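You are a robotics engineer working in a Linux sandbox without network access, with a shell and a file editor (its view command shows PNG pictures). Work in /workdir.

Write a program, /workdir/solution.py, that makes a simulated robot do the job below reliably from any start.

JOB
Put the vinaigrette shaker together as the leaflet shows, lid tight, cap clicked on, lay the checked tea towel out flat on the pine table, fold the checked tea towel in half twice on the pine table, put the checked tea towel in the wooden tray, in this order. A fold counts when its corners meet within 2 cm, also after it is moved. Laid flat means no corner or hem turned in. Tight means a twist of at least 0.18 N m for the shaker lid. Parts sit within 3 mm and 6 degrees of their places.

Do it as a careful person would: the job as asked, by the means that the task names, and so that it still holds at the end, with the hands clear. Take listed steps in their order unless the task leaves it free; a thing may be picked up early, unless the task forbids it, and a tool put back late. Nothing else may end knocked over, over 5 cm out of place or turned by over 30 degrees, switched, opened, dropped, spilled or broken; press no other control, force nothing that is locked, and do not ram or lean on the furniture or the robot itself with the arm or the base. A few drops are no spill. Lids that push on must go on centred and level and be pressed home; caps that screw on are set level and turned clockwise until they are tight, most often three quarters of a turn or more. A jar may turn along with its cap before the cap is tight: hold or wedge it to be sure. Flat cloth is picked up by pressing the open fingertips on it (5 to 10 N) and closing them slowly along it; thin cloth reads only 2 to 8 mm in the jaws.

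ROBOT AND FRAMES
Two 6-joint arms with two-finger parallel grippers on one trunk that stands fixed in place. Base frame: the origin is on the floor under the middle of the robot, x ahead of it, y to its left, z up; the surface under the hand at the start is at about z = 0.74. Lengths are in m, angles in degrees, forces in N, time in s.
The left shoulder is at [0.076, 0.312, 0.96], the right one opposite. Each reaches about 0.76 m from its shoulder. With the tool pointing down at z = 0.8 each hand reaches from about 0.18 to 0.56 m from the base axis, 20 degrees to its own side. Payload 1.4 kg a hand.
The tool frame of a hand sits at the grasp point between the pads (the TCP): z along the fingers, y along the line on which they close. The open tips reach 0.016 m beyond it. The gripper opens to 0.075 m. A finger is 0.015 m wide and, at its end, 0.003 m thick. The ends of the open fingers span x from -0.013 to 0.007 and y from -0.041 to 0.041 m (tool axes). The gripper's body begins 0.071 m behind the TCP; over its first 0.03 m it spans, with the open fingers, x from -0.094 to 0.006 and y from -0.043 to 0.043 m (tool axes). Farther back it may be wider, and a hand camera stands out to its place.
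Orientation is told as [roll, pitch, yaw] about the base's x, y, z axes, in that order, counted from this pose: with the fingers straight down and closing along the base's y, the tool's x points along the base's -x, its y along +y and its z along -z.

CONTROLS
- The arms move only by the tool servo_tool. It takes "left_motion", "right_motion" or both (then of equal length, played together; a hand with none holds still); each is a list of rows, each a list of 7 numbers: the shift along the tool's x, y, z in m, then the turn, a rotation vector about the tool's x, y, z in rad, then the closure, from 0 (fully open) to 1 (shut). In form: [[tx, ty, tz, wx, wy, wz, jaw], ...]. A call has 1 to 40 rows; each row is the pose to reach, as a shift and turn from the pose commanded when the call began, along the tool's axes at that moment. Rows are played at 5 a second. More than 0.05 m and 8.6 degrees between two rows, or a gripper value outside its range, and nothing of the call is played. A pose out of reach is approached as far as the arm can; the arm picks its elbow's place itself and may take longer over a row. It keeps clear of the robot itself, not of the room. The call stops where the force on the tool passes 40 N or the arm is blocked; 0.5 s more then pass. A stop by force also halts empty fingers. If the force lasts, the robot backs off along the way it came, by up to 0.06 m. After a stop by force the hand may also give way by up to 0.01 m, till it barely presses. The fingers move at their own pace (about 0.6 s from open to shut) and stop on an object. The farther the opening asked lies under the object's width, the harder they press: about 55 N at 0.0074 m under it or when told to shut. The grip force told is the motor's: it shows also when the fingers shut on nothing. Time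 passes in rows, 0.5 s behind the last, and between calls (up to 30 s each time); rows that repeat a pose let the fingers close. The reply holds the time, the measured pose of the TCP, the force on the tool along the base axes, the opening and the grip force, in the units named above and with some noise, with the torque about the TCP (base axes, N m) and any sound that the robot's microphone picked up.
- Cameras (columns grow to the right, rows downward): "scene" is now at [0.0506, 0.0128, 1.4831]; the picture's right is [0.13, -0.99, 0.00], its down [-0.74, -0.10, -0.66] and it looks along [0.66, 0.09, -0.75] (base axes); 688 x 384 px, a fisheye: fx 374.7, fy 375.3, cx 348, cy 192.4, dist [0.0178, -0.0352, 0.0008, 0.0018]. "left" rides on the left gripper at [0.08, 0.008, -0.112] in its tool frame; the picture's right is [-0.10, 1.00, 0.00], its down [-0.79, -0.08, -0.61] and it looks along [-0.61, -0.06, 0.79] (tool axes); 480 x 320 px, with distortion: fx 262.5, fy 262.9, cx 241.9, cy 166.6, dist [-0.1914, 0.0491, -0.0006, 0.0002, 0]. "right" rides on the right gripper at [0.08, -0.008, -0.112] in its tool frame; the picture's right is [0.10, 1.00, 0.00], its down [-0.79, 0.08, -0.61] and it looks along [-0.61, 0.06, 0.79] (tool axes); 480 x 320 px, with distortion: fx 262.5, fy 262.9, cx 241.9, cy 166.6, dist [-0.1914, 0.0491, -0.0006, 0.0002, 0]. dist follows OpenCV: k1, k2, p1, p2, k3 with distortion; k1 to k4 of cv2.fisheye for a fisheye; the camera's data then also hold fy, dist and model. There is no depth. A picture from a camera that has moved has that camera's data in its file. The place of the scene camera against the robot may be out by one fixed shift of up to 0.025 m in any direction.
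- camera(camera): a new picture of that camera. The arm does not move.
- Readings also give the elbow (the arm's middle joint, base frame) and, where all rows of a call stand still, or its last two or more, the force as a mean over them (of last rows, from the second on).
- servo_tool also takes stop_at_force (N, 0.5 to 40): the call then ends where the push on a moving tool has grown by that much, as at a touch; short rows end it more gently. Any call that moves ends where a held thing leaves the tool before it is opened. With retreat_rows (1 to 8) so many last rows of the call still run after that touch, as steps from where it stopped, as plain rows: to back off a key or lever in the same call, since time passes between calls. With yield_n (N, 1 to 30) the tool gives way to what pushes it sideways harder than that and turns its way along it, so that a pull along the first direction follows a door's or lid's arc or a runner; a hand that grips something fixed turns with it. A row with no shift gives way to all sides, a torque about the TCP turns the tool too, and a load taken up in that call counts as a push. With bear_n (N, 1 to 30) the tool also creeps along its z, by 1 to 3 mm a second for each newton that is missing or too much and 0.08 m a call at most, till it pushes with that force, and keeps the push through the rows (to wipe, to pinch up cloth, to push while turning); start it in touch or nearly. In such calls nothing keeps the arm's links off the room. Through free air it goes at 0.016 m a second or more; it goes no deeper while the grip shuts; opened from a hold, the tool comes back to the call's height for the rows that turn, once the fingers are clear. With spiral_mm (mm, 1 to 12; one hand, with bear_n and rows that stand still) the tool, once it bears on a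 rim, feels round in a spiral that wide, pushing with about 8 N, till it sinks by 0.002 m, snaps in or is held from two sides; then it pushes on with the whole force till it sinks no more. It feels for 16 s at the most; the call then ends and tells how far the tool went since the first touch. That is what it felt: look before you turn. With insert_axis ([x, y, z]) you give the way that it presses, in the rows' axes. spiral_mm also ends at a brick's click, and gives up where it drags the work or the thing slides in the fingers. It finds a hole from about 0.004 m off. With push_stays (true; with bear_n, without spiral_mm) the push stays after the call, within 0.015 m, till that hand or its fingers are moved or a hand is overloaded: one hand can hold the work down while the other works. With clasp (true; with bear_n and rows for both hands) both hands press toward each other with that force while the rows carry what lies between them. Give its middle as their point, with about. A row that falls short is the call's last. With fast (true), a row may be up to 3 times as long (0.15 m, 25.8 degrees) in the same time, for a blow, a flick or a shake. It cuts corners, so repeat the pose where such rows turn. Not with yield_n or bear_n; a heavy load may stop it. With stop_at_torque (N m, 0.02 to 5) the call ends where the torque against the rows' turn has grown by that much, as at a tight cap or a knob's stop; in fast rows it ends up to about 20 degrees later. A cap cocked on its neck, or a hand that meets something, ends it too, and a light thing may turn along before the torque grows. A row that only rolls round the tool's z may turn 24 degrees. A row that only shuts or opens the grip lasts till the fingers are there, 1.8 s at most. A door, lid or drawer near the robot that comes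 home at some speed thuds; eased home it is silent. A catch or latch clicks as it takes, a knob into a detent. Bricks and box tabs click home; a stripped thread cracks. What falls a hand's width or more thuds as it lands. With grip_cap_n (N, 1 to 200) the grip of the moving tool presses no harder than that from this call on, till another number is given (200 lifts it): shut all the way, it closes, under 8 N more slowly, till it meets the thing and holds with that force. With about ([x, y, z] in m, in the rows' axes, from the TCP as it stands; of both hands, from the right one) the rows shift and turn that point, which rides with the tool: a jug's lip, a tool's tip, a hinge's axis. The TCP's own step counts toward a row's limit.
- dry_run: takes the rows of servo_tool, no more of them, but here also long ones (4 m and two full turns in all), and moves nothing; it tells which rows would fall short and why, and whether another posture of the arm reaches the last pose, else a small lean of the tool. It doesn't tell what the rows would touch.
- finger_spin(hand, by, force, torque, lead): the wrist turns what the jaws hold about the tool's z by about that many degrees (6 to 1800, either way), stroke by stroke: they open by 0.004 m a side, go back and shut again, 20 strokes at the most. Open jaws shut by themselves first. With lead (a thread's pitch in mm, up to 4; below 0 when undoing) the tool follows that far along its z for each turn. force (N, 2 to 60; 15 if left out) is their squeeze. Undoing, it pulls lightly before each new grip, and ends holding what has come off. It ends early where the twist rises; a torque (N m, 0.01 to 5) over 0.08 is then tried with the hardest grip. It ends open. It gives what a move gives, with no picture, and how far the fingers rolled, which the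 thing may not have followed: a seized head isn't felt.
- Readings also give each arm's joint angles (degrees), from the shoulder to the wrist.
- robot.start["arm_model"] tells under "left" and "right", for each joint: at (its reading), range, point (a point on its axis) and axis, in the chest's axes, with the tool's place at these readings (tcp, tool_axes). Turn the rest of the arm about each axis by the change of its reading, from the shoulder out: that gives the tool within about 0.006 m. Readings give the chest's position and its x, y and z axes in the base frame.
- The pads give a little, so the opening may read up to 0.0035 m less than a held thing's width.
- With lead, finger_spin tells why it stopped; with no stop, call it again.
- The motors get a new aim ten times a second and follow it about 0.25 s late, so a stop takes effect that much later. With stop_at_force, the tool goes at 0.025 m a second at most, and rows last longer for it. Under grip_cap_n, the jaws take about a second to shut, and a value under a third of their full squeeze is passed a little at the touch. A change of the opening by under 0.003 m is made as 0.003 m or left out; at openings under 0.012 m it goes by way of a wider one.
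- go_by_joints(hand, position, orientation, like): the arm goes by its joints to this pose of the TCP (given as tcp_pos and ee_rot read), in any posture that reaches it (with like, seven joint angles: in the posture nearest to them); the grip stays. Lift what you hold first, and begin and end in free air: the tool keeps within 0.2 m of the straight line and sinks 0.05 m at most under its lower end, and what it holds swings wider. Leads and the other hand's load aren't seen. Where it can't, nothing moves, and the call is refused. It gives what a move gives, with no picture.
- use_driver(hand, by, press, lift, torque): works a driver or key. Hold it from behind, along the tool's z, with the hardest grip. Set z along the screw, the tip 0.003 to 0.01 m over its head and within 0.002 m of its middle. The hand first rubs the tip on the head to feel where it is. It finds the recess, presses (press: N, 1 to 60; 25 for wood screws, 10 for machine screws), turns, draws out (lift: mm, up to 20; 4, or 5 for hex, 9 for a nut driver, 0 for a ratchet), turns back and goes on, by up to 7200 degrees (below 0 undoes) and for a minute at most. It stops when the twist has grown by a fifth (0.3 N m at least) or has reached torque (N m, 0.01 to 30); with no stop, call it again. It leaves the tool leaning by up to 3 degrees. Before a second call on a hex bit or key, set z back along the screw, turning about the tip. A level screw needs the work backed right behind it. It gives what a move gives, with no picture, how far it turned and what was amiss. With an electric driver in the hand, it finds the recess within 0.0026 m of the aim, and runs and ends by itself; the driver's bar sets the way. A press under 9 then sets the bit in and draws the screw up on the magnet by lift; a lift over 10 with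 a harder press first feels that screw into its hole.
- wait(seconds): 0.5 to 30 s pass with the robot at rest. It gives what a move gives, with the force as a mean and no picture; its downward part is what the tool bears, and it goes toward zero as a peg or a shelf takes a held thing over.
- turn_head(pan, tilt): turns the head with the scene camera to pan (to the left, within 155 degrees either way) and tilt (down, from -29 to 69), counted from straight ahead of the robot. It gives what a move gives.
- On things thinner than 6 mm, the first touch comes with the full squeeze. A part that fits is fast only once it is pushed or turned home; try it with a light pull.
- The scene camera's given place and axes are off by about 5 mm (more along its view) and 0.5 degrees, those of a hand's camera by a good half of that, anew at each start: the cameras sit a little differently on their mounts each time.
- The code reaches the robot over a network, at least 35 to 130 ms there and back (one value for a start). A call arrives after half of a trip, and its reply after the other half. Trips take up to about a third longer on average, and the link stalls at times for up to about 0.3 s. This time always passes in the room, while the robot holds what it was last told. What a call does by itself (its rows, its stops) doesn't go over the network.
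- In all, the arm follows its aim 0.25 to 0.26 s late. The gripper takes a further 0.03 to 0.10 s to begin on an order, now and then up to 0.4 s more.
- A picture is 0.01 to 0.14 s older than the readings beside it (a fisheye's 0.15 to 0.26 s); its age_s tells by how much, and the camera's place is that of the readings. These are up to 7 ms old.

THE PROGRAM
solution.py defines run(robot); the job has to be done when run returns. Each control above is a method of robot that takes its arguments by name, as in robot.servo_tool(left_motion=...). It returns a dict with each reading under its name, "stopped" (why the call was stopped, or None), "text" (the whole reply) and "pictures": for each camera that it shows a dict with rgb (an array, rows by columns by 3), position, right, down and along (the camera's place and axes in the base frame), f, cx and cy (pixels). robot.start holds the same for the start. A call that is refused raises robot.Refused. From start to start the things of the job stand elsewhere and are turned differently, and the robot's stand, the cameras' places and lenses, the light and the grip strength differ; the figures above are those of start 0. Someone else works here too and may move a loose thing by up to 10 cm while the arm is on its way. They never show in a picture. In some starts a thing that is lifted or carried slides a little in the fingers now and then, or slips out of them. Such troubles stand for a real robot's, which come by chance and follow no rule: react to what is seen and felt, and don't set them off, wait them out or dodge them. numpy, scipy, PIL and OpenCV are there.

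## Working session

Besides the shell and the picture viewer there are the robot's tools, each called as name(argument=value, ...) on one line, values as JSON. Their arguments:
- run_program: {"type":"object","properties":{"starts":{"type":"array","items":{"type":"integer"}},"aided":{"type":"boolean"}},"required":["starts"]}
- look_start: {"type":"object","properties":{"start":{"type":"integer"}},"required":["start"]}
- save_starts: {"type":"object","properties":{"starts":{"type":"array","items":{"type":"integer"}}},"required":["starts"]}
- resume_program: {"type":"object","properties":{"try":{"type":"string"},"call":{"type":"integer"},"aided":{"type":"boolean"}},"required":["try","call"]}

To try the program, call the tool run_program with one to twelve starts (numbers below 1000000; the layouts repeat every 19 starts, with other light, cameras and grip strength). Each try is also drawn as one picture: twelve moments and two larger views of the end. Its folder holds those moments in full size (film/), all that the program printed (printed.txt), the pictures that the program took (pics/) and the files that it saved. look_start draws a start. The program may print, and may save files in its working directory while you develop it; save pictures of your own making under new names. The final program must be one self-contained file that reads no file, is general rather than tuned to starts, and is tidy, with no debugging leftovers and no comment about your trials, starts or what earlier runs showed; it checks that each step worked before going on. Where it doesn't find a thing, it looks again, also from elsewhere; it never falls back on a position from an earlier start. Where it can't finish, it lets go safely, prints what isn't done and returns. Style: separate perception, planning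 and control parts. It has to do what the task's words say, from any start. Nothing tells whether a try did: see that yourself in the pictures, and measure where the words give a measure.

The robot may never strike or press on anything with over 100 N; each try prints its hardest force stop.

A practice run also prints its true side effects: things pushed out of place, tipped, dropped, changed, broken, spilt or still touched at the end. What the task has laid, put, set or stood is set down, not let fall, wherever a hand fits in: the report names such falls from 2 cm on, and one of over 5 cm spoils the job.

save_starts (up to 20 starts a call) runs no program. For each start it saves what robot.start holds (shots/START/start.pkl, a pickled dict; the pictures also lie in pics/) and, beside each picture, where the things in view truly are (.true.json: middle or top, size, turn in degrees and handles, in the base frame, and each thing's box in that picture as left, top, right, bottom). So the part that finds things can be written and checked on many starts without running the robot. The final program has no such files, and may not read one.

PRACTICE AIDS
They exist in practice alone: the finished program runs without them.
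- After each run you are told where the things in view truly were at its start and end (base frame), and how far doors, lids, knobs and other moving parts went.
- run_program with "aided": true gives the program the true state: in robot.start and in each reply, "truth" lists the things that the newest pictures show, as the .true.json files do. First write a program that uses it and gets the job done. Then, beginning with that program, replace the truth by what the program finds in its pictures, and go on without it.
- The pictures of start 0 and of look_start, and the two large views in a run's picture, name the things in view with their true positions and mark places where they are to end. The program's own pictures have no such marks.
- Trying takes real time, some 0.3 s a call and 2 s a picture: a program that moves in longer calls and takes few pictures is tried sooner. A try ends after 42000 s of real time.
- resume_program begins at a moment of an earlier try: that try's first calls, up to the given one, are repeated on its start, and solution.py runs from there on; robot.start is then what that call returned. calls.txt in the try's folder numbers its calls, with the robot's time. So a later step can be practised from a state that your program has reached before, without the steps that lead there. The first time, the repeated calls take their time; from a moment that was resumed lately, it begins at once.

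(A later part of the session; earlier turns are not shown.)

View /workdir/view/a.png

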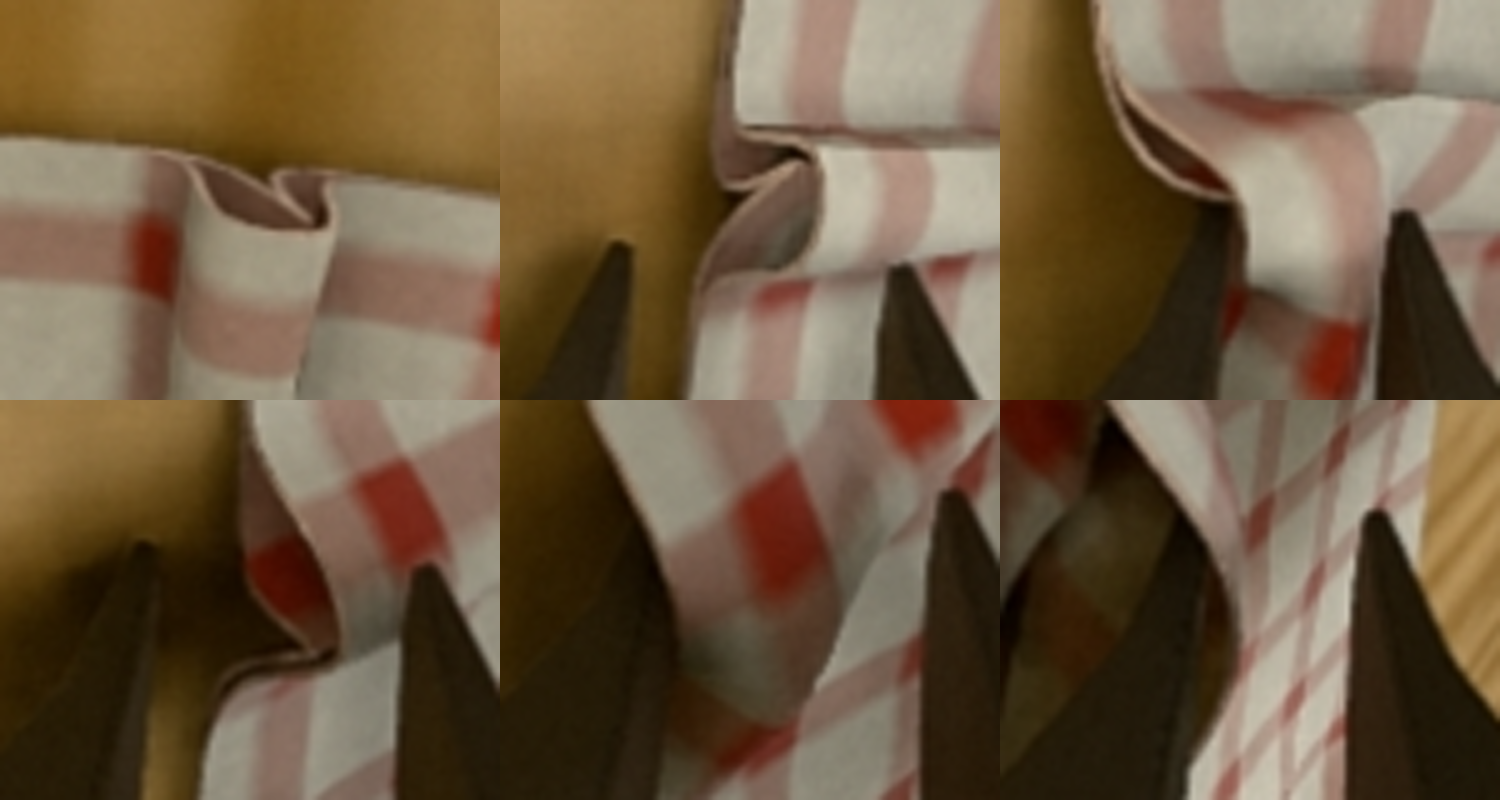

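```bash
cd /workdir/dev; sed -n 1,150p src/20_view.py; cat src/23_layout.py; for r in 122 123 124 125 126 129 130 131; do grep -h "pressed" ../runs/${r}_start159/trace.txt | head -3 | tr '\n' ' '; echo; done
```

```text
# ======================================================================================
# Perception
# ======================================================================================

def camera_pose(picture):
    """The camera's pose as the robot reports it."""
    u, _, v = np.linalg.svd(np.array([picture["right"], picture["down"], picture["along"]], float).T)
    return Pose(vec(picture["position"]), u @ v)


def corrected(pose, error):
    """A camera's pose after a shift (mm) and a turn about its own axes (degrees)."""
    return Pose(pose.p + error[:3] / 1000, pose.R @ rotation(error[3:]))


class View:
    """A picture with its camera. One from a hand also knows that hand's joints and pose."""

    def __init__(self, picture, pose, q=None, hand=None):
        self.rgb = np.asarray(picture["rgb"])
        self.pose, self.rated_pose, self.q, self.hand = pose, camera_pose(picture), q, hand
        self.focal = vec(picture["f"], picture["fy"])
        self.centre = vec(picture["cx"], picture["cy"])
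        self.dist = vec(picture["dist"])
        self.fisheye = picture["model"] == "fisheye"
        trace_view(self)  #DBG

    def smooth(self, sigma=0.7):
        return cv2.GaussianBlur(self.rgb.astype(np.float32), (0, 0), sigma)

    def project(self, points, pose=None):
        """The pixels of points; those far outside the field of view land off the picture."""
        x, y, z = np.moveaxis((pose or self.pose).to_local(np.asarray(points, float)), -1, 0)
        k, off_axis = self.dist, np.hypot(x, y)
        if self.fisheye:
            angle = np.arctan2(off_axis, z)
            a2 = angle * angle
            scale = angle * (1 + a2 * (k[0] + a2 * (k[1] + a2 * (k[2] + a2 * k[3])))) / np.maximum(off_axis, 1e-9)
            return np.stack([x * scale, y * scale], -1) * self.focal + self.centre
        depth = np.maximum(z, off_axis / 2 + 1e-6)
        x, y = x / depth, y / depth
        r2 = x * x + y * y
        scale = 1 + r2 * (k[0] + r2 * (k[1] + r2 * k[4]))
        return np.stack([x * scale + 2 * k[2] * x * y + k[3] * (r2 + 2 * x * x),
                         y * scale + 2 * k[3] * x * y + k[2] * (r2 + 2 * y * y)], -1) * self.focal + self.centre

    def rays(self, pixels):
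        pixels = np.ascontiguousarray(pixels, float)
        matrix = np.array([[self.focal[0], 0, self.centre[0]], [0, self.focal[1], self.centre[1]], [0, 0, 1]])
        flat = pixels.reshape(-1, 1, 2)
        if self.fisheye:
            plane = cv2.fisheye.undistortPoints(flat, matrix, self.dist)
        else:
            plane = cv2.undistortPointsIter(flat, matrix, self.dist, None, None, (3, 30, 1e-8))
        rays = unit(np.c_[plane.reshape(-1, 2), np.ones(len(flat))]) @ self.pose.R.T
        return rays.reshape(pixels.shape[:-1] + (3,))

    def on_level(self, pixels, z):
        rays = self.rays(pixels)
        return self.pose.p + rays * ((z - self.pose.p[2]) / np.minimum(rays[..., 2], -0.02))[..., None]

    def shows(self, pixels, border=2):
        height, width = self.rgb.shape[:2]
        return ((pixels >= border) & (pixels <= (width - 1 - border, height - 1 - border))).all(-1)

    def from_above(self, image, grid, z=TABLE):
        """An image of this view, resampled onto a level grid; zero where it shows nothing."""
        pixels = self.project(grid.points(z)).astype(np.float32)
        return cv2.remap(image, pixels[..., 0], pixels[..., 1], cv2.INTER_LINEAR)


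@dataclass
class Grid:
    """A map of a part of the table: rows run along x, columns along y."""
    x: tuple
    y: tuple
    cell: float

    @property
    def shape(self):
        return tuple(round((high - low) / self.cell) for low, high in (self.x, self.y))

    def points(self, z):
        xs, ys = (low + np.arange(count) * self.cell for (low, _), count in zip((self.x, self.y), self.shape))
        return np.stack(np.broadcast_arrays(xs[:, None], ys[None, :], z), -1)

    def place(self, cells):
        return np.asarray(cells) * self.cell + (self.x[0], self.y[0])

    def cells(self, places):
        return (np.asarray(places)[..., :2] - (self.x[0], self.y[0])) / self.cell


WORKTOP = Grid((0.16, 0.80), (-0.76, 0.66), 0.004)


def sample(image, pixels):
    return ndimage.map_coordinates(image, [pixels[..., 1], pixels[..., 0]], order=1, mode="nearest")


def disc(radius):
    return cv2.getStructuringElement(cv2.MORPH_ELLIPSE, (2 * radius + 1, 2 * radius + 1))


def grown(mask, radius):
    """A mask grown by so many pixels, or shrunk if the radius is negative."""
    operation = cv2.dilate if radius > 0 else cv2.erode
    return operation(mask.astype(np.uint8), disc(abs(radius))) > 0


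class Colours:
    """Colour cues of a view, taken against the pine so that light and colour cast drop out."""

    def __init__(self, view):
        self.image = view.smooth()
        logs = np.log(self.image + 3)
        blue, green = logs[..., 2] - logs[..., 0], logs[..., 1] - logs[..., 0]
        top = self.image.max(2)
        pine = (blue < -0.55) & (green > 0.55 * blue) & (green < -0.05) & (top > 40)
        pine &= top > 0.75 * np.median(top[pine]) if pine.any() else pine
        if pine.sum() < 200:
            self.pine, pine_blue, pine_green = np.percentile(top, 70), -0.95, -0.33
        else:
            self.pine, pine_blue, pine_green = (np.median(cue[pine]) for cue in (top, blue, green))
        self.brightness = top / self.pine
        self.blue, self.green = blue - pine_blue, green - pine_green
        self.dark = self.brightness < 0.3
        self.pale = np.clip(self.blue / 0.8, 0, 1)
        self.dim = (math.log(self.pine) + pine_green - logs[..., 1]) / 0.5
        self.red = 0.33 * self.blue - self.green
        self.cloth = (self.blue - self.green) / 0.42


def steepest_fall(image, pixels, normals, reach):
    """Where along each normal an image falls most steeply: the offsets and the falls."""
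    offsets = np.arange(-reach - 2, reach + 2.01, 0.5)
    profiles = sample(image, pixels[:, None] + normals[:, None] * offsets[:, None])
    falls = profiles[:, :-6] - profiles[:, 6:]
    middles = offsets[3:-3]
    best = np.argmax(falls * (1 - 0.3 * (middles / (reach + 1)) ** 2), axis=1)
    near = np.clip(best[:, None] + np.arange(-1, 7), 0, len(offsets) - 2)
    weights = np.take_along_axis(np.maximum(-np.diff(profiles), 0), near, 1) ** 2 + 1e-12
    return (weights * (offsets[near] + 0.25)).sum(1) / weights.sum(1), falls[np.arange(len(best)), best]


def robust_fit(misses, priors, x, spread, scale, weight=1.0):
    """One linearised least-squares step in which misses well over `scale` count for little."""
    def linearised(function):


def largest_piece(mask, weight=None):
    labels, count = ndimage.label(mask)
    if not count:
        return mask
    return labels == 1 + np.argmax(ndimage.sum(mask if weight is None else weight, labels, range(1, count + 1)))


def convex_hull(mask):
    hull = np.zeros(mask.shape, np.uint8)
    if mask.any():
        cv2.fillConvexPoly(hull, cv2.convexHull(cv2.findNonZero(mask.astype(np.uint8))), 1)
    return hull > 0


def towel_mask(view, grid, white_ground, board=None, z=TABLE + 0.002):
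    """The cells that the towel covers.

    Over `white_ground` only its red tells it from the rest; over the cells of the `board`, its warmer white too.
    """
    colours, reach = Colours(view), round(0.016 / grid.cell)
    lit = view.from_above((colours.brightness > 0.2).astype(np.float32), grid, z) > 0.9
    cloth, red, blue = (view.from_above(cue, grid, z) for cue in (colours.cloth, colours.red, colours.blue))
    checks = lit & (cloth > 0.55) & (red > 0.075)
    body = grown(grown(checks, reach), -reach)
    body = largest_piece(grown(grown(body, -1), 1))
    if board is not None and (board & lit & ~grown(body, reach)).sum() > 50 and body.any():
        levels = np.median(blue[board & lit & ~grown(body, reach)]), np.percentile(blue[body], 90)
        white_ground = white_ground & ~(board & (blue < np.mean(levels)) & (levels[0] > levels[1] + 0.07))
    least = max(0.55, 0.6 * np.median(cloth[body])) if body.any() else 0.55
    mask = body | lit & (cloth > least) & (red > -0.06) & grown(body, 2 * reach) & ~white_ground
    return ndimage.binary_fill_holes(largest_piece(grown(grown(mask, -2), 2) | body, body))


class Layout:
    """What stays put on the table, as maps on the WORKTOP grid."""

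    def __init__(self, view, board, tray):
        self.board, self.tray = board, tray
        colours, points = Colours(view), WORKTOP.points(TABLE)
        cloth = view.from_above(colours.cloth, WORKTOP)
        lit = view.from_above(colours.brightness, WORKTOP) > 0.35
        pine = grown(grown(lit & (cloth < 0.45), -3), 3)
        rows = pine[(points[:, 0, 0] > 0.2) & (points[:, 0, 0] < 0.6)].mean(0) > 0.15
        self.table = convex_hull(np.tile(rows, (len(points), 1)))
        on_board = board.distance(points) < 0.008
        towel = towel_mask(view, WORKTOP, on_board | (points[..., 0] > 0.6))
        paper = grown(grown(lit & (cloth > 0.7) & self.table & (points[..., 0] > 0.56) & ~grown(towel, 1), -9), 9)
        self.leaflet = convex_hull(largest_piece(paper)) if paper.sum() > 300 else points[..., 0] > 0.62
        self.leaflet = convex_hull(self.leaflet | np.roll(self.leaflet, 2, 0) & (points[..., 0] > 0.6))
        self.heap = towel_mask(view, WORKTOP, np.ones(WORKTOP.shape, bool))
        self.bare = self.table & ~self.leaflet & (tray.distance(points) > 0)
        self.bare[[0, -1]] = self.bare[:, [0, -1]] = False
        self.heights = np.maximum.reduce([
            BOARD_HEIGHT * (board.distance(points) < 0),
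            TRAY_HEIGHT * (abs(tray.distance(points) + 0.003) < 0.008),
            np.minimum(3.2 * WORKTOP.cell * ndimage.distance_transform_edt(self.leaflet) + 0.03, 0.27) * self.leaflet])

    @staticmethod
    def at(points, image):
        """The values of a WORKTOP map under these points."""
        cells = np.moveaxis(WORKTOP.cells(points), -1, 0)
        return ndimage.map_coordinates(image.astype(np.float32), cells, order=0, mode="nearest")

    def towel(self, view, grid):
        points = grid.points(0)
        edge = self.board.distance(points)
        white = (edge < 0.005) | (self.at(points, grown(self.leaflet, 1) | ~self.table) > 0)
        return towel_mask(view, grid, white, edge < -0.004)
[278] pressed [([0, 1, 3], (11.0)), ([-3, -1, 0], (10.3))] 
[278] pressed [([0, 1, 3], (10.8)), ([-3, 0, 0], (10.5))] 
[278] pressed [([-2, 1, 3], (12.0)), ([-2, -1, -1], (11.5))] [293] pressed [([-2, 2, 1], (5.1))] 
[277] pressed [([-1, 1, 5], (10.2)), ([-1, -1, 2], (9.1))] [293] pressed [([0, 2, 3], (5.1))] 
[277] pressed [([-1, 0, 5], (9.4)), ([-2, 0, 2], (9.0))] [293] pressed [([6, 3, 4], (4.8))] [313] pressed [([0, -1, 2], (6.4))] 
[278] pressed [([-2, 0, 5], (11.6)), ([-2, 1, 2], (9.9))] [292] pressed [([5, 3, 4], (5.4))] [310] pressed [([0, 0, 3], (8.2))] 
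[278] pressed [([-1, 1, 4], (10.8)), ([-2, 0, 1], (9.8))] [293] pressed [([-5, 2, 2], (4.5))] 
[278] pressed [([-1, 0, 5], (9.8)), ([-2, 0, 1], (9.3))] [293] pressed [([-1, 2, 2], (5.7))] 
```

```bash
cd /workdir/dev; cat > c3.py <<'EOF'
from env import *
ims=[]
for r,c in (('124',294),('125',294),('126',294),('129',293),('130',294),('131',294)):
    Lg=load_log(r+'_start159'); v=[v for v in Lg['views'] if v.call==c and not v.fisheye]
    if not v: print(r,[v.call for v in Lg['views']]); continue
    v=v[0]; tip=v.hand.to_base(TIPS-vec(0,0.017,0)); cs=np.array(v.truth['checked tea towel']['own_corners']); print(r,mm(tip),mm(cs))
    g=patch(tip+vec(0,0.02,0),0.05); g=Grid(g.x,g.y,0.0004); col=Colours(v)
    a=v.from_above(v.rgb,g); a=np.clip((a/255.)**0.6*255,0,255).astype(np.uint8); b=np.clip(v.from_above(col.cloth,g)*160,0,255).astype(np.uint8); b=cv2.applyColorMap(b,cv2.COLORMAP_JET)[...,::-1]
    ims.append(np.vstack([a.transpose(1,0,2)[::-1],b.transpose(1,0,2)[::-1]]))
show(ims,6,1.0)
EOF
python3 c3.py
```

```text
124 [406, -156, 741] [[251, -142, 745], [258, -143, 741], [584, -133, 741], [577, -137, 742]]
125 [302, -156, 742] [[240, -137, 747], [242, -138, 741], [583, -131, 741], [576, -136, 742]]
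126 [323, -156, 743] [[248, -140, 745], [256, -142, 741], [582, -133, 741], [575, -137, 742]]
129 [335, -143, 744] [[261, -132, 747], [266, -135, 741], [590, -132, 741], [583, -136, 742]]
130 [347, -153, 741] [[248, -141, 745], [256, -143, 741], [591, -134, 741], [584, -138, 742]]
131 [351, -153, 741] [[249, -144, 745], [256, -146, 741], [591, -135, 741], [584, -139, 742]]
```

View /workdir/view/a.png

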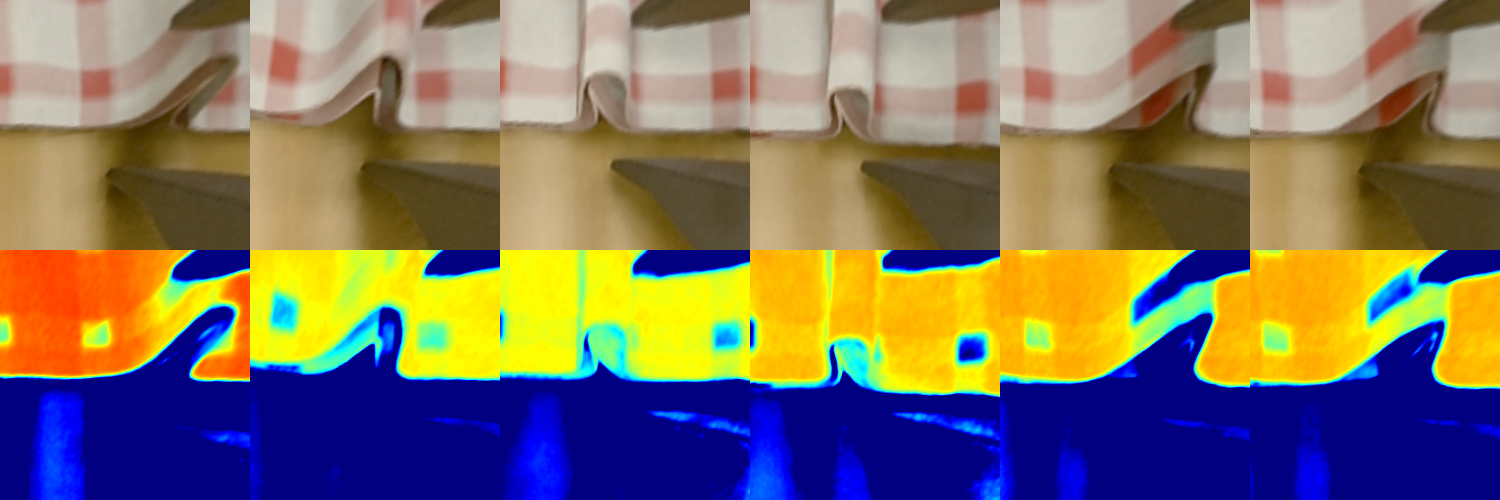

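```bash
cd /workdir/dev; cat > e.py <<'EOF'
from ed import *
sub('26_cloth.py','def patch(point','''def find_mouth(view, guess, yaw):
    """Where a ruck opens in a hem that runs at the bearing `yaw`, seen from outside the hem; None if it does not open."""
    along, across = heading(yaw), heading(yaw + 90)
    places, depths = np.arange(-0.028, 0.028, 0.001), np.arange(-0.015, 0.025, 0.0005)
    points = guess + places[:, None, None] * along + depths[:, None] * across
    edge = depths[np.argmax(sample(Colours(view).cloth, view.project(points)) > 0.45, axis=1)]
    hem = np.linspace(np.median(edge[:4]), np.median(edge[-4:]), len(edge))
    notch = np.clip(edge - hem - 0.001, 0, 0.004)
    trace("mouth", mm(edge - hem)[::2], mm(hem.mean()), notch.sum() and mm(np.average(places, weights=notch)))  #DBG
    return guess + along * np.average(places, weights=notch) + across * hem.mean() if notch.sum() > 0.002 else None


def patch(point''')
sub('32_cloth_planning.py','def scooping(point, yaw, gap, lean=45, slant=0):','def scooping(point, yaw, gap):')
sub('32_cloth_planning.py','''    A `slant` of the fingers along the hem keeps the hand's camera off the robot.
    """
    axes = tool_axes(yaw, lean, yaw + 90) @ rotation(vec(0, slant, 0))''','''    The fingers slant along the hem, which keeps the hand's camera off the robot.
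    """
    axes = tool_axes(yaw, 45, yaw + 90) @ rotation(vec(0, 18, 0))''')
cut('62_folds.py','''        return at_height(fingertips(right) - heading(sheet.yaw + 90) * 0.025, TABLE)''','''    def flap(''','''        guess = at_height(fingertips(right) - heading(sheet.yaw + 90) * 0.025, TABLE)
        self.rig.straight({right: right.pose.raised(0.008)}, pace=0.006, hold=0)
        self.rig.straight({right: right.target.shifted(UP * 0.028 - heading(sheet.yaw + 90) * 0.02)}, pace=0.012, hold=3, gap=WIDEST)
        mouth = find_mouth(self.rig.look(right), guess, sheet.yaw)
        return guess if mouth is None else mouth

''')
cut('62_folds.py','''    def reach_under(''','''    def pinch_crease(''','''    def reach_under(self, mouth, yaw):
        """Slides a fingertip over the table into the ruck, aslant so that it does not dig in. Returns how high the table read."""
        right, along, across = self.rig.right, heading(yaw), heading(yaw + 90)
        start = scooping(mouth - across * 0.01 + along * 0.004, yaw, self.SCOOP_GAP)
        self.rig.straight({right: start.shifted(UP * 0.03 - across * 0.01)}, hold=0)
        sag = self.press_on({right: start}, self.SCOOP_GAP, 4.5, 0.003)[right]
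        astray = (right.pose.p - start.p) @ along
        trace("landed", mm(right.pose.p - start.p), right.force, level=0)  #DBG
        spy("mouth", right)  #DBG
        way = heading(yaw + 118 + np.clip(astray / 0.0003, -12, 18))
        for step, push in ((0, 0.8 * way - 2 * UP), (0.016, 1.5 * (way - UP))):
            self.rig.straight({right: right.pose.shifted(way * step / (way @ across))}, pace=0.005, least=2, push={right: push},
                              free=False, stop_at_force=15)
            trace("skim", mm(right.pose.p - start.p), right.force, level=0)  #DBG
        spy("in", right)  #DBG
        return sag

    def take_corners(self, mouth, sag, yaw):
        """Runs the finger along under the hems to their corners, and shuts the hand."""
        right, along, across = self.rig.right, heading(yaw), heading(yaw + 90)
        places = [mouth + across * inside - along * back + UP * (sag + height)
                  for inside, back, height in ((0.018, 0.012, 0.003), (0.022, self.RUCK - 0.045, 0.005))]
        self.rig.straight({right: scooping(places[0], yaw, self.SCOOP_GAP)}, pace=0.005, hold=0, free=False)
        self.rig.straight({right: scooping(places[1], yaw, 0.018)}, pace=0.005, gap=0.018, hold=3)
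        for _ in range(3):
            if (rest := self.flap(yaw) - self.FLAP) < 0.005:
                break
            self.rig.straight({right: right.target.shifted((0.1 * across - along) * min(rest, 0.025))}, pace=0.005, hold=3)
        self.work_jaws({right: right.target.shifted(-right.target.R[:, 1] * 0.004)}, 0, rows=4)
        self.grips[right] = Grip(station_of(right), yaw, sag)
        self.check_grips()

''')
sub('62_folds.py','    GATHER = 0.02\n','    GATHER, SCOOP_GAP = 0.018, 0.034\n')
sub('62_folds.py','        self.reach_under(self.raise_ruck(sheet), sheet.yaw)\n','        mouth = self.raise_ruck(sheet)\n        self.take_corners(mouth, self.reach_under(mouth, sheet.yaw), sheet.yaw)\n')
s=open('y9.py').read(); s=s[:s.index('def takes')]+'''def takes(job,*options):
    rig=job.rig; L,R=rig.arms
    for job.GATHER in options:
        S=Sheet(job.survey(),0); a=C(); ORD[0]=np.lexsort((a[:,2],a[:,0]>a[:,0].mean())); trace('f1',job.GATHER,one(S.yaw),mm(S.corner(-1,-1).tip),level=0)
        m=job.raise_ruck(S); job.take_corners(m,job.reach_under(m,S.yaw),S.yaw); job.flap(S.yaw); job.grips.clear()
        rig.relax(L); rig.straight({L:L.target.raised(0.04)},pace=0.012,hold=0)
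        rig.straight({R:R.target.shifted(vec(0.015,0.01,0.04))},pace=0.01,hold=3); job.flap(S.yaw)
        rig.straight({R:scooping(S.corner(-1,-1).tip+vec(0.018,0.012,0.01),S.yaw,0)},pace=0.01); rig.straight({R:R.target.raised(0.004)},gap=0.012); rig.straight({R:R.target.shifted(vec(0.01,-0.03,0.01))},pace=0.008)
        job.release(L,R); park(rig)
'''
open('y9.py','w').write(s)
EOF
python3 e.py; python3 dry.py y9.py SecondFold 'takes(job,0.018)' 109_start159:afold1 2>&1 | tail -15; ./mk.sh y9.py SecondFold 'takes(job,0.018,0.014,0.022)' 109_start159:afold1
```

```text
[0] f1 0.018 [7 -1] [7 4] z [1 5 1 2] [237, -140, 740]
[0] landed [0, 0, 4] [-0.  -0.   4.8]
[0] skim [0, 0, 4] [ 0.457 -0.844  2.4  ]
[0] skim [-9, 16, 4] [ 0.857 -1.583  1.8  ]
[0] flap [-52, -18, -4] {0: [-50, -25, -12], 1: [-43, -26, -16]}
[0] flap [-27, -21, -4] {0: [-25, -28, -12], 1: [-18, -29, -16]}
[0] flap [-20, -21, -4] {0: [-18, -28, -12], 1: [-11, -29, -16]}
[0] flap [-19, -20, -4] {0: [-18, -25, -9], 1: [-11, -26, -13]}
[0] flap [-45, -22, -4] {0: [-33, -35, -49], 1: [-26, -36, -53]}
rows 234
resume 109_start159 call 269 t 692.8
```

resume_program(try="109_start159", call=269, aided=true)

```text
start 159: the program ran to its end; ended at 958 s after 145 calls; force stops 0; side effects: none; picture: runs/132_start159/film.png
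truly, at the start (base frame, m): vinaigrette shaker middle [0.412, 0.199, 0.807], turned 68.0 degrees; strainer insert middle [0.397, 0.331, 0.754], turned -109.0 degrees; shaker lid middle [0.308, 0.271, 0.766], turned 86.0 degrees; spout cap middle [0.28, 0.192, 0.753], turned -58.0 degrees; checked tea towel middle [0.34, -0.112, 0.767], its own corners [[0.363, -0.172, 0.741], [0.219, -0.064, 0.741], [0.258, -0.163, 0.745], [0.501, -0.062, 0.741]], 16% lying open; pine table top [0.535, -0.1, 0.74], turned -90.0 degrees; linen tray top [0.331, -0.417, 0.745], turned -102.0 degrees; prep board middle [0.312, 0.282, 0.743], turned -100.0 degrees; wooden tray middle [0.331, -0.417, 0.755], turned -102.0 degrees
truly, at the end (base frame, m): vinaigrette shaker middle [0.346, 0.449, 0.8], turned 108.0 degrees; strainer insert middle [0.397, 0.331, 0.754], turned -109.0 degrees; shaker lid middle [0.315, 0.288, 0.766], turned 83.0 degrees; spout cap middle [0.242, 0.142, 0.753], turned 121.0 degrees; checked tea towel middle [0.382, -0.028, 0.744], its own corners [[0.229, -0.147, 0.747], [0.238, -0.148, 0.741], [0.538, -0.157, 0.741], [0.524, -0.162, 0.742]], 47% lying open; pine table top [0.535, -0.1, 0.74], turned -90.0 degrees; linen tray top [0.331, -0.417, 0.745], turned -102.0 degrees; wooden tray middle [0.331, -0.417, 0.755], turned -102.0 degrees; prep board middle [0.312, 0.282, 0.743], turned -100.0 degrees
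[270] f1 0.018 [7 -1] [7 4] z [1 5 1 2] [237, -140, 740]
[290] landed [10, 5, 3] [-1.5  -1.88  3.61]
[292] skim [12, 6, 4] [-2.97 -2.51  3.04]
[293] skim [-6, 25, 5] [ 2.87 -1.42 -0.2 ]
[297] flap [-46, -18, -4] {0: [-43, -23, -5], 1: [-36, -25, -14]}
[299] flap [-20, -3, -4] {0: [-18, -19, 6], 1: [-12, -23, -2]}
[301] flap [-21, 7, -4] {0: [-18, -15, 12], 1: [-13, -18, 5]}
[305] flap [-34, 10, -4] {0: [-18, -16, 12], 1: [-13, -19, 5]}
[313] f1 0.014 [3 1] [7 4] z [1 5 1 2] [239, -144, 740]
[336] landed [8, 3, 3] [-3.47 -2.1   3.97]
[338] skim [10, 4, 3] [-4.17 -1.31  2.76]
[339] skim [-4, 20, 4] [ 3.89 -3.    1.23]
[343] flap [-67, -15, -4] {0: [-64, -18, -7], 1: [-56, -19, -12]}
[345] flap [-43, -13, -4] {0: [-40, -17, -5], 1: [-31, -19, -14]}
[347] flap [-20, -9, -4] {0: [-18, -16, -1], 1: [-12, -16, -2]}
[349] flap [-19, 5, -4] {0: [-19, -10, 7], 1: [-13, -11, 6]}
[353] flap [-25, 0, -4] {0: [-19, -11, 6], 1: [-12, -11, 5]}
[361] f1 0.022 [6 0] [7 4] z [1 6 1 2] [242, -143, 740]
[389] landed [5, 4, 4] [-3.   -2.09  4.42]
[391] skim [6, 7, 4] [-2.56 -2.69  2.78]
[392] skim [-10, 29, 5] [ 1.54 -0.52 -0.41]
[396] flap [-68, -14, -4] {0: [-65, -16, -8], 1: [-56, -19, -13]}
[398] flap [-53, -11, -4] {0: [-50, -13, -7], 1: [-41, -16, -13]}
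[400] flap [-34, -3, -4] {0: [-31, -8, -5], 1: [-20, -14, -13]}
[403] flap [-36, 6, -4] {0: [-36, -5, 4], 1: [-24, -13, -2]}
[407] flap [-35, -5, -4] {0: [-36, -6, 3], 1: [-22, -16, -5]}
real 747 calls 414
```

```bash
cd /workdir/dev; grep -E "mouth \[-?[0-9]|settle" ../runs/132_start159/trace.txt | cut -c1-200; python3 p.py 132 6 0.55 0 0 right
```

```text
[274] settle [(3.3), (0.1)]
[275] settle [(1.4), (0.3)]
[286] mouth [-1, 0, 2, 3, 4, 5, 5, 4, 3, 3, 2, 2, 2, 3, 3, 3, 4, 4, 4, 3, 3, 2, 1, 1, 0, 0, 0, 0] 0 -5
[288] settle [(2.6)]
[317] settle [(3.5), (2.2)]
[318] settle [(1.8), (0.9)]
[319] settle [(1.5), (1.2)]
[330] mouth [0, 0, 0, 0, 0, 0, 1, 1, 2, 2, 2, 2, 2, 3, 3, 4, 6, 8, 10, 10, 8, 6, 4, 3, 2, 1, 0, 0] -4 6
[332] settle [(4.8)]
[333] settle [(6.5)]
[334] settle [(2.0)]
[365] settle [(6.8), (1.2)]
[366] settle [(4.4), (1.1)]
[367] settle [(5.3), (1.0)]
[368] settle [(2.9), (1.1)]
[369] settle [(5.0), (1.6)]
[382] mouth [0, 0, 0, 0, 0, 1, 1, 1, 1, 2, 2, 4, 6, 9, 10, 10, 9, 9, 8, 10, 9, 6, 4, 3, 2, 1, 0, 0] -11 5
[384] settle [(8.0)]
[385] settle [(13.1)]
[386] settle [(4.2)]
[387] settle [(2.6)]
26
```

View /workdir/view/a.png

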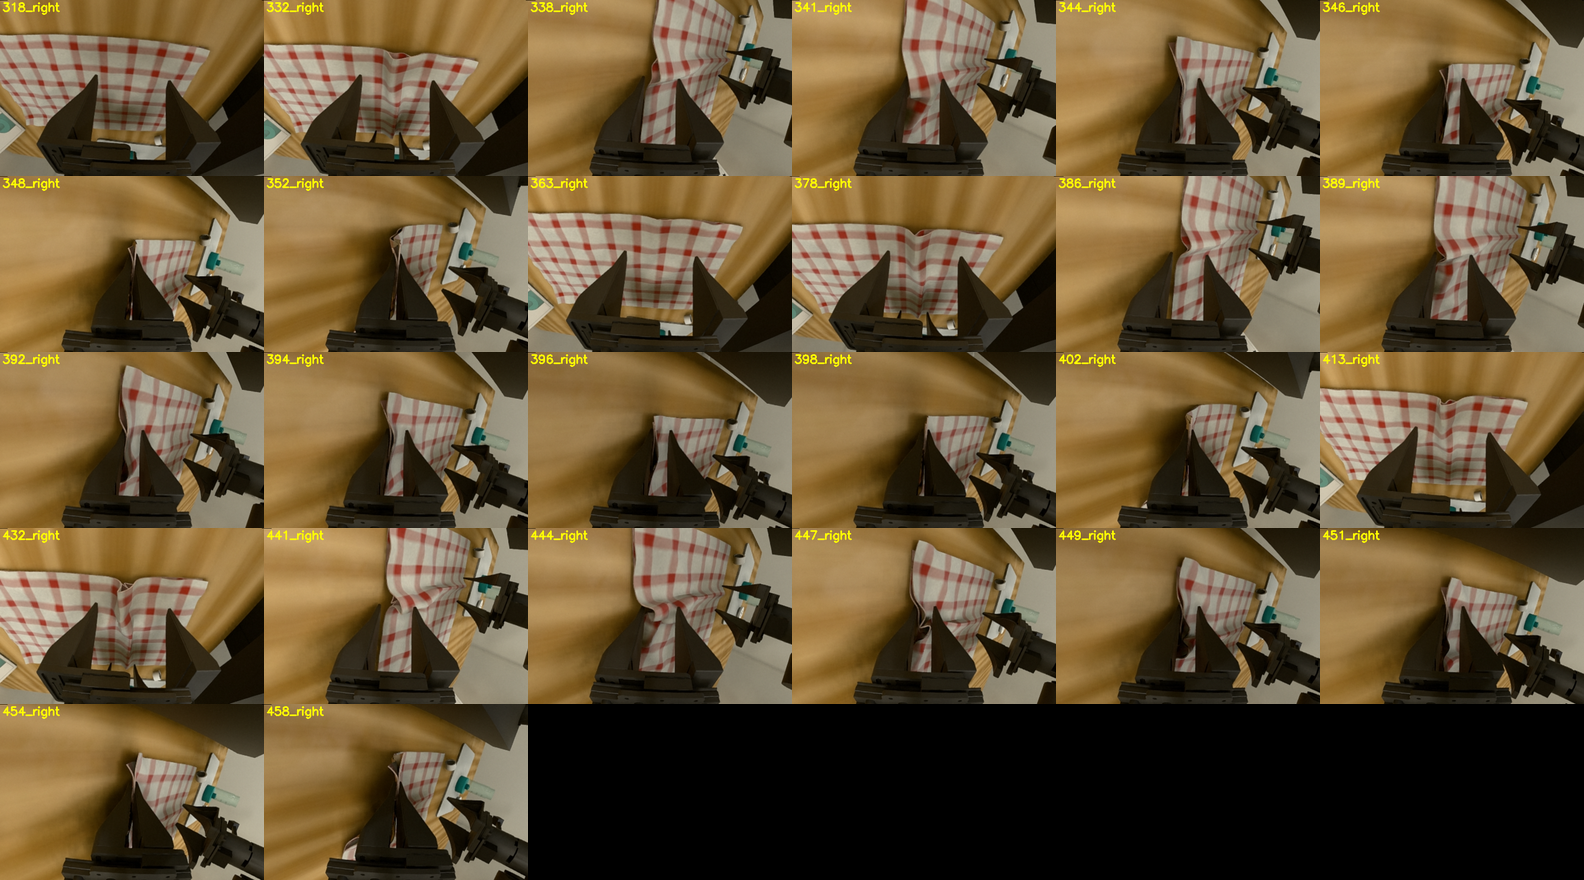

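```bash
cd /workdir/dev; cat > e.py <<'EOF'
from ed import *
sub('62_folds.py','def take_corners(self, mouth','def run_to_corners(self, mouth')
sub('62_folds.py','self.take_corners(mouth','self.run_to_corners(mouth')
sub('62_folds.py','mouth - across * 0.01 + along * 0.004,','mouth - across * 0.012,')
EOF
python3 e.py; ./mk.sh y9.py SecondFold 'F2(job)' 109_start159:afold1
```

```text
resume 109_start159 call 269 t 692.8
```

resume_program(try="109_start159", call=269, aided=true)

```text
start 159: the program ran to its end; ended at 831 s after 66 calls; force stops 0; side effects: none; picture: runs/133_start159/film.png
truly, at the start (base frame, m): vinaigrette shaker middle [0.412, 0.199, 0.807], turned 68.0 degrees; strainer insert middle [0.397, 0.331, 0.754], turned -109.0 degrees; shaker lid middle [0.308, 0.271, 0.766], turned 86.0 degrees; spout cap middle [0.28, 0.192, 0.753], turned -58.0 degrees; checked tea towel middle [0.34, -0.112, 0.767], its own corners [[0.363, -0.172, 0.741], [0.219, -0.064, 0.741], [0.258, -0.163, 0.745], [0.501, -0.062, 0.741]], 16% lying open; pine table top [0.535, -0.1, 0.74], turned -90.0 degrees; linen tray top [0.331, -0.417, 0.745], turned -102.0 degrees; prep board middle [0.312, 0.282, 0.743], turned -100.0 degrees; wooden tray middle [0.331, -0.417, 0.755], turned -102.0 degrees
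truly, at the end (base frame, m): vinaigrette shaker middle [0.346, 0.449, 0.8], turned 108.0 degrees; strainer insert middle [0.397, 0.331, 0.754], turned -109.0 degrees; shaker lid middle [0.315, 0.288, 0.766], turned 83.0 degrees; spout cap middle [0.242, 0.142, 0.753], turned 121.0 degrees; checked tea towel middle [0.407, -0.002, 0.744], its own corners [[0.314, -0.117, 0.746], [0.319, -0.118, 0.741], [0.317, -0.113, 0.741], [0.325, -0.116, 0.741]], 25% lying open; pine table top [0.535, -0.1, 0.74], turned -90.0 degrees; linen tray top [0.331, -0.417, 0.745], turned -102.0 degrees; wooden tray middle [0.331, -0.417, 0.755], turned -102.0 degrees; prep board middle [0.312, 0.282, 0.743], turned -100.0 degrees
[270] f1 [7 -1] [7 4] z [1 5 1 2]
[291] landed [6, 3, 3] [-2.62 -2.07  4.06]
[293] skim [6, 4, 4] [-3.8  -2.36  3.64]
[294] skim [-8, 21, 5] [ 3.46 -1.8   0.04]
[298] flap [-61, -21, -4] {0: [-58, -23, -11], 1: [-48, -25, -15]}
[300] flap [-40, -18, -4] {0: [-36, -23, -3], 1: [-25, -25, -11]}
[302] flap [-18, -4, -4] {0: [-16, -20, 5], 1: [-8, -21, 3]}
[304] flap [-18, 7, -4] {0: [-15, -15, 13], 1: [-8, -14, 11]}
[326] over 11 [1, 3] true [[7 0] [-1 -1] [7 -4]] z [35 34 3 3] max 33
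[335] fold2 [184, 250] 9 [[5 -1] [3 4] [11 1]] z [6 1 1 1] max 12
real 410 calls 335
```

```bash
cd /workdir/dev; grep -vE "settle" ../runs/133_start159/trace.txt | tail -n +12 | cut -c1-220; python3 p.py 133 5 0.65 8 0
```

```text
[295] in [[247, -142, 5], [256, -144, 1], [591, -134, 1], [584, -139, 2]] [([2, 2, 1], {})]
[298] flap [-61, -21, -4] {0: [-58, -23, -11], 1: [-48, -25, -15]}
[300] flap [-40, -18, -4] {0: [-36, -23, -3], 1: [-25, -25, -11]}
[302] flap [-18, -4, -4] {0: [-16, -20, 5], 1: [-8, -21, 3]}
[304] flap [-18, 7, -4] {0: [-15, -15, 13], 1: [-8, -14, 11]}
[312] pressed [([-2, 0, 3], (9.3))]
[316] level [[-31, -15, -16, -11, -7]]
[319] pinched [('left', 0.0018, -89, 9, 'holds c1 at [ -20. -219.   13.]')]
[319] checkpoint held2
[319] carry 0.133 [(12, 12, -89, 0), (74, 74, -90, 0)]
[320] carry 0.161 [(24, 24, -90, 0), (75, 71, -90, 0)]
[322] hanging [[257, -95, 399], [256, -96, 394], [236, -116, 40], [252, -115, 46]] []
[322] hangs uv [[0, 0], [-1, -1], [-21, -21], [-5, -20]] z [399, 394, 40, 46] max 360
[322] carry 0.157 [(16, 9, -90, 0), (70, 70, -90, 0)]
[324] lower [(np.True_, 102, [16, 213, 0], {}), (np.True_, 90, [15, -19, 0], {2: [2, 1, 3], 3: [10, -2, 3]})]
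[324] carry 0.12 [(11, 9, -90, 0), (70, 38, 7, 0)]
[326] over 11 [1, 3] true [[7 0] [-1 -1] [7 -4]] z [35 34 3 3] max 33
[335] fold2 [184, 250] 9 [[5 -1] [3 4] [11 1]] z [6 1 1 1] max 12
[335] checkpoint fold2
17
```

View /workdir/view/a.png

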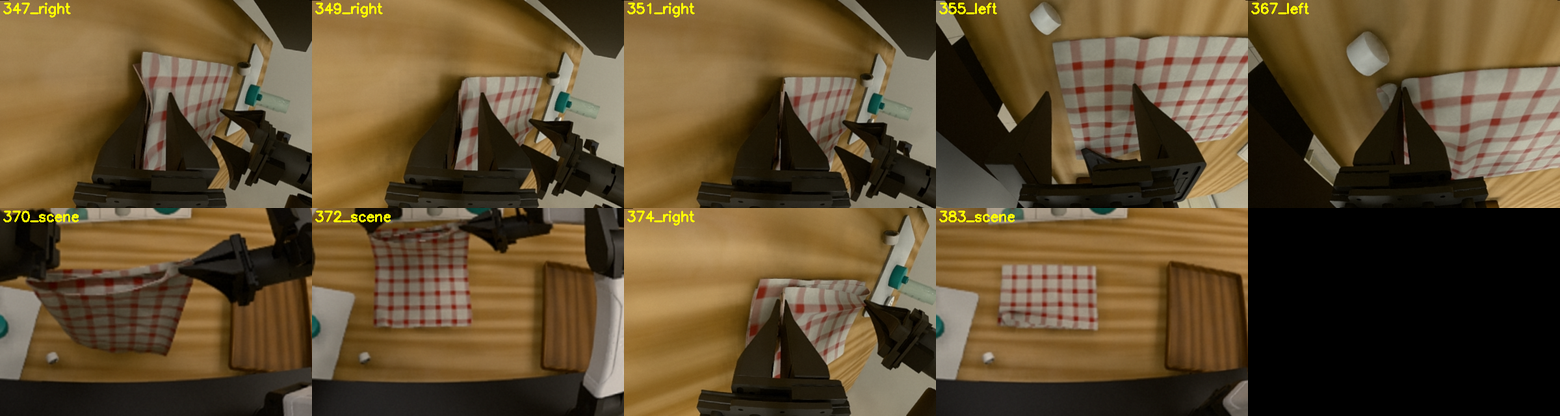

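```bash
cd /workdir/runs; grep -l stowed */trace.txt | tr '\n' ' '; for f in $(grep -l stowed */trace.txt | tail -9); do echo $f; grep -E "fold2 |turned |pinch3|\] in uv|stowed |slid" $f | grep -v checkpoint | cut -c1-170; done
```

```text
031_start62/trace.txt 064_start62/trace.txt 105_start114/trace.txt 105_start117/trace.txt 105_start118/trace.txt 105_start123/trace.txt 108_start134/trace.txt 108_start135/trace.txt 108_start137/trace.txt 108_start139/trace.txt 108_start150/trace.txt 105_start114/trace.txt
[846] fold2 [189, 257] uv [[-1, -13], [20, 2], [0, 0], [14, -3]] z [1, 1, 19, 7] max 27
[853] slid [3.48 2.06 5.92]
[859] turned [188, 259] uv [[0, -14], [20, 2], [0, 0], [15, -4]] z [1, 1, 19, 8] max 27
[879] stowed uv [[-24, -7], [-8, 6], [0, 0], [-10, 2]] z [9, 6, 23, 15] max 28
105_start117/trace.txt
[544] fold2 [196, 252] uv [[0, 0], [19, -6], [-8, 25], [60, 0]] z [1, 1, 1, 1] max 72
[549] slid [2.88 1.97 3.1 ]
[555] turned [196, 255] uv [[0, 0], [18, -6], [-9, 24], [60, 0]] z [1, 1, 1, 1] max 73
[575] stowed uv [[-3, -36], [-6, -33], [0, 0], [8, -35]] z [13, 12, 40, 6] max 50
105_start118/trace.txt
[735] fold2 [205, 249] uv [[0, 0], [1, 14], [-3, 23], [8, 2]] z [8, 3, 1, 1] max 24
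[745] slid [2.56 1.19 2.67]
[751] turned [203, 251] uv [[0, 0], [1, 15], [-4, 23], [9, 3]] z [8, 3, 1, 1] max 24
[773] stowed uv [[25, -28], [17, -12], [0, 0], [15, -21]] z [18, 11, 31, 6] max 40
105_start123/trace.txt
[525] fold2 [196, 258] uv [[0, 0], [-23, 26], [-21, 32], [1, 22]] z [6, 4, 2, 2] max 38
[531] slid [3.19 1.94 3.65]
[537] turned [198, 262] uv [[22, -27], [0, 0], [3, 6], [24, -4]] z [3, 4, 2, 2] max 38
[556] stowed uv [[4, -37], [0, 0], [2, 5], [8, -9]] z [10, 16, 9, 6] max 42
108_start134/trace.txt
[270] fold2 0.07 16 0.018 9 0.05 [188, 253] ([[0 0] [0 6] [-13 18] [14 3]] z [15 11 1 1] max 31)
[281] slid [3.11 1.71 4.57]
[287] turned [185, 253] 5 ([[0 0] [1 6] [-12 17] [14 2]] z [15 11 1 1] max 30)
[299] pinch3 uv [[0, 0], [-3, 5], [-18, 15], [10, 2]] z [11, 11, 1, 1] max 31
[301] in uv [[10, -8], [0, 0], [-12, 14], [13, -3]] z [13, 18, 7, 6] max 32
[311] stowed True ([[9 -8] [0 0] [-12 13] [14 -2]] z [12 17 7 6] max 30)
108_start135/trace.txt
[461] fold2 0.07 9 0.018 9 0 [196, 255] ([[-3 -18] [0 0] [-50 9] [-20 -12]] z [2 9 1 5] max 55)
[474] slid [3.31 2.25 3.88]
[480] turned [195, 257] 18 ([[-3 -18] [0 0] [-50 9] [-20 -12]] z [1 9 1 5] max 54)
[485] slid [2.84 1.57 1.87]
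[491] turned [196, 259] 14 ([[-1 -20] [0 0] [-49 5] [-20 -11]] z [1 9 1 7] max 53)
[496] slid [2.65 1.76 1.68]
[502] turned [195, 259] 14 ([[-1 -21] [0 0] [-49 5] [-21 -10]] z [2 9 1 7] max 54)
[516] pinch3 uv [[-2, -21], [0, 0], [-49, -4], [-16, -12]] z [1, 8, 1, 8] max 49
[518] in uv [[-16, -11], [0, 0], [-42, 15], [-15, -11]] z [6, 15, 6, 13] max 45
[523] stowed False ([[-15 -10] [0 0] [-40 16] [-15 -10]] z [6 15 6 12] max 44)
108_start137/trace.txt
[584] fold2 0.07 16 0.011 27 0 [191, 254] ([[-5 -4] [-9 -3] [-18 -7] [0 0]] z [1 1 1 22] max 28)
[597] slid [3.04 1.26 2.5 ]
[603] turned [191, 257] 9 ([[-5 -4] [-9 -3] [-18 -7] [0 0]] z [1 2 1 22] max 29)
[608] slid [2.4  1.53 0.62]
[614] turned [192, 258] 7 ([[-5 -4] [-9 -3] [-18 -7] [0 0]] z [1 1 1 22] max 28)
[630] pinch3 uv [[-4, -6], [-9, -4], [-18, -8], [0, 0]] z [1, 1, 1, 22] max 29
[632] in uv [[-15, -8], [-18, -8], [-33, -11], [0, 0]] z [6, 7, 10, 27] max 38
[640] stowed True ([[-16 -6] [-19 -6] [-29 -8] [0 0]] z [6 7 9 26] max 35)
108_start139/trace.txt
[426] fold2 0.056 9 0.018 9 0 [193, 255] ([[-19 4] [0 0] [25 -16] [-13 -1]] z [4 7 1 4] max 48)
[439] slid [3.65 2.43 6.02]
[445] turned [194, 256] 17 ([[-18 4] [0 0] [25 -16] [-13 -1]] z [4 7 1 4] max 48)
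[451] slid [1.87 2.53 8.7 ]
[457] turned [195, 258] 9 ([[-18 1] [0 0] [26 -18] [-13 -3]] z [4 7 1 4] max 49)
[463] slid [2.58 1.8  7.24]
[469] turned [194, 259] 5 ([[-18 1] [0 0] [27 -19] [-13 -3]] z [4 8 1 4] max 49)
[480] pinch3 uv [[-18, 0], [0, 0], [17, -17], [-16, -2]] z [6, 8, 1, 4] max 40
[482] in uv [[-22, -2], [0, 0], [-8, -17], [-25, -4]] z [13, 16, 6, 11] max 26
[487] stowed False ([[-22 -2] [0 0] [-6 -16] [-24 -4]] z [12 15 6 9] max 25)
108_start150/trace.txt
[370] fold2 0.056 9 0.018 9 0 [233, 280] ([[-22 -10] [-83 67] [60 150] [0 0]] z [1 1 1 6] max 180)
[386] slid [2.97 1.37 1.06]
[392] turned [257, 263] 3 ([[-22 -8] [-81 71] [60 150] [0 0]] z [1 1 1 6] max 178)
[407] pinch3 uv [[-20, -10], [-94, 68], [47, 150], [0, 0]] z [1, 1, 1, 3] max 173
[409] in uv [[-25, -8], [-131, 78], [-50, 116], [0, 0]] z [6, 1, 1, 8] max 152
[419] stowed True ([[-26 -4] [-119 79] [-44 119] [0 0]] z [6 1 1 8] max 143)
```

```bash
cd /workdir/dev; cat w2.py; python3 w2.py 108 "pinch3,] in uv,stowed" 6 0.55
```

```text
"""w2.py PREFIX WORD [cols scale] : scene views taken just before trace lines with WORD"""
from env import *
from v9 import mark
import glob
ims=[]
for d in sorted([g for p in sys.argv[1].split(',') for g in glob.glob(f'/workdir/runs/{p}*')]):
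    r=d.split('/')[-1]
    try: L=load_log(r)
    except Exception as e: print(r,e); continue
    for l in L['lines']:
        if l.split(' ')[1:2] and l.split(' ')[1] in sys.argv[2].split(','):
            n=int(l[1:l.index(']')]); vs=[v for v in L['views'] if v.fisheye and v.call<=n]
            im=cv2.resize(mark(vs[-1])[90:370,130:570],(550,350),interpolation=cv2.INTER_CUBIC)
            cv2.putText(im,f"{r[9:]}:{n} {l.split(' ')[1]}",(4,20),0,0.7,(255,255,0),2); ims.append(im)
print(len(ims)); show(ims[:30],int(sys.argv[3]) if len(sys.argv)>3 else 5,float(sys.argv[4]) if len(sys.argv)>4 else 0.65)
10
```

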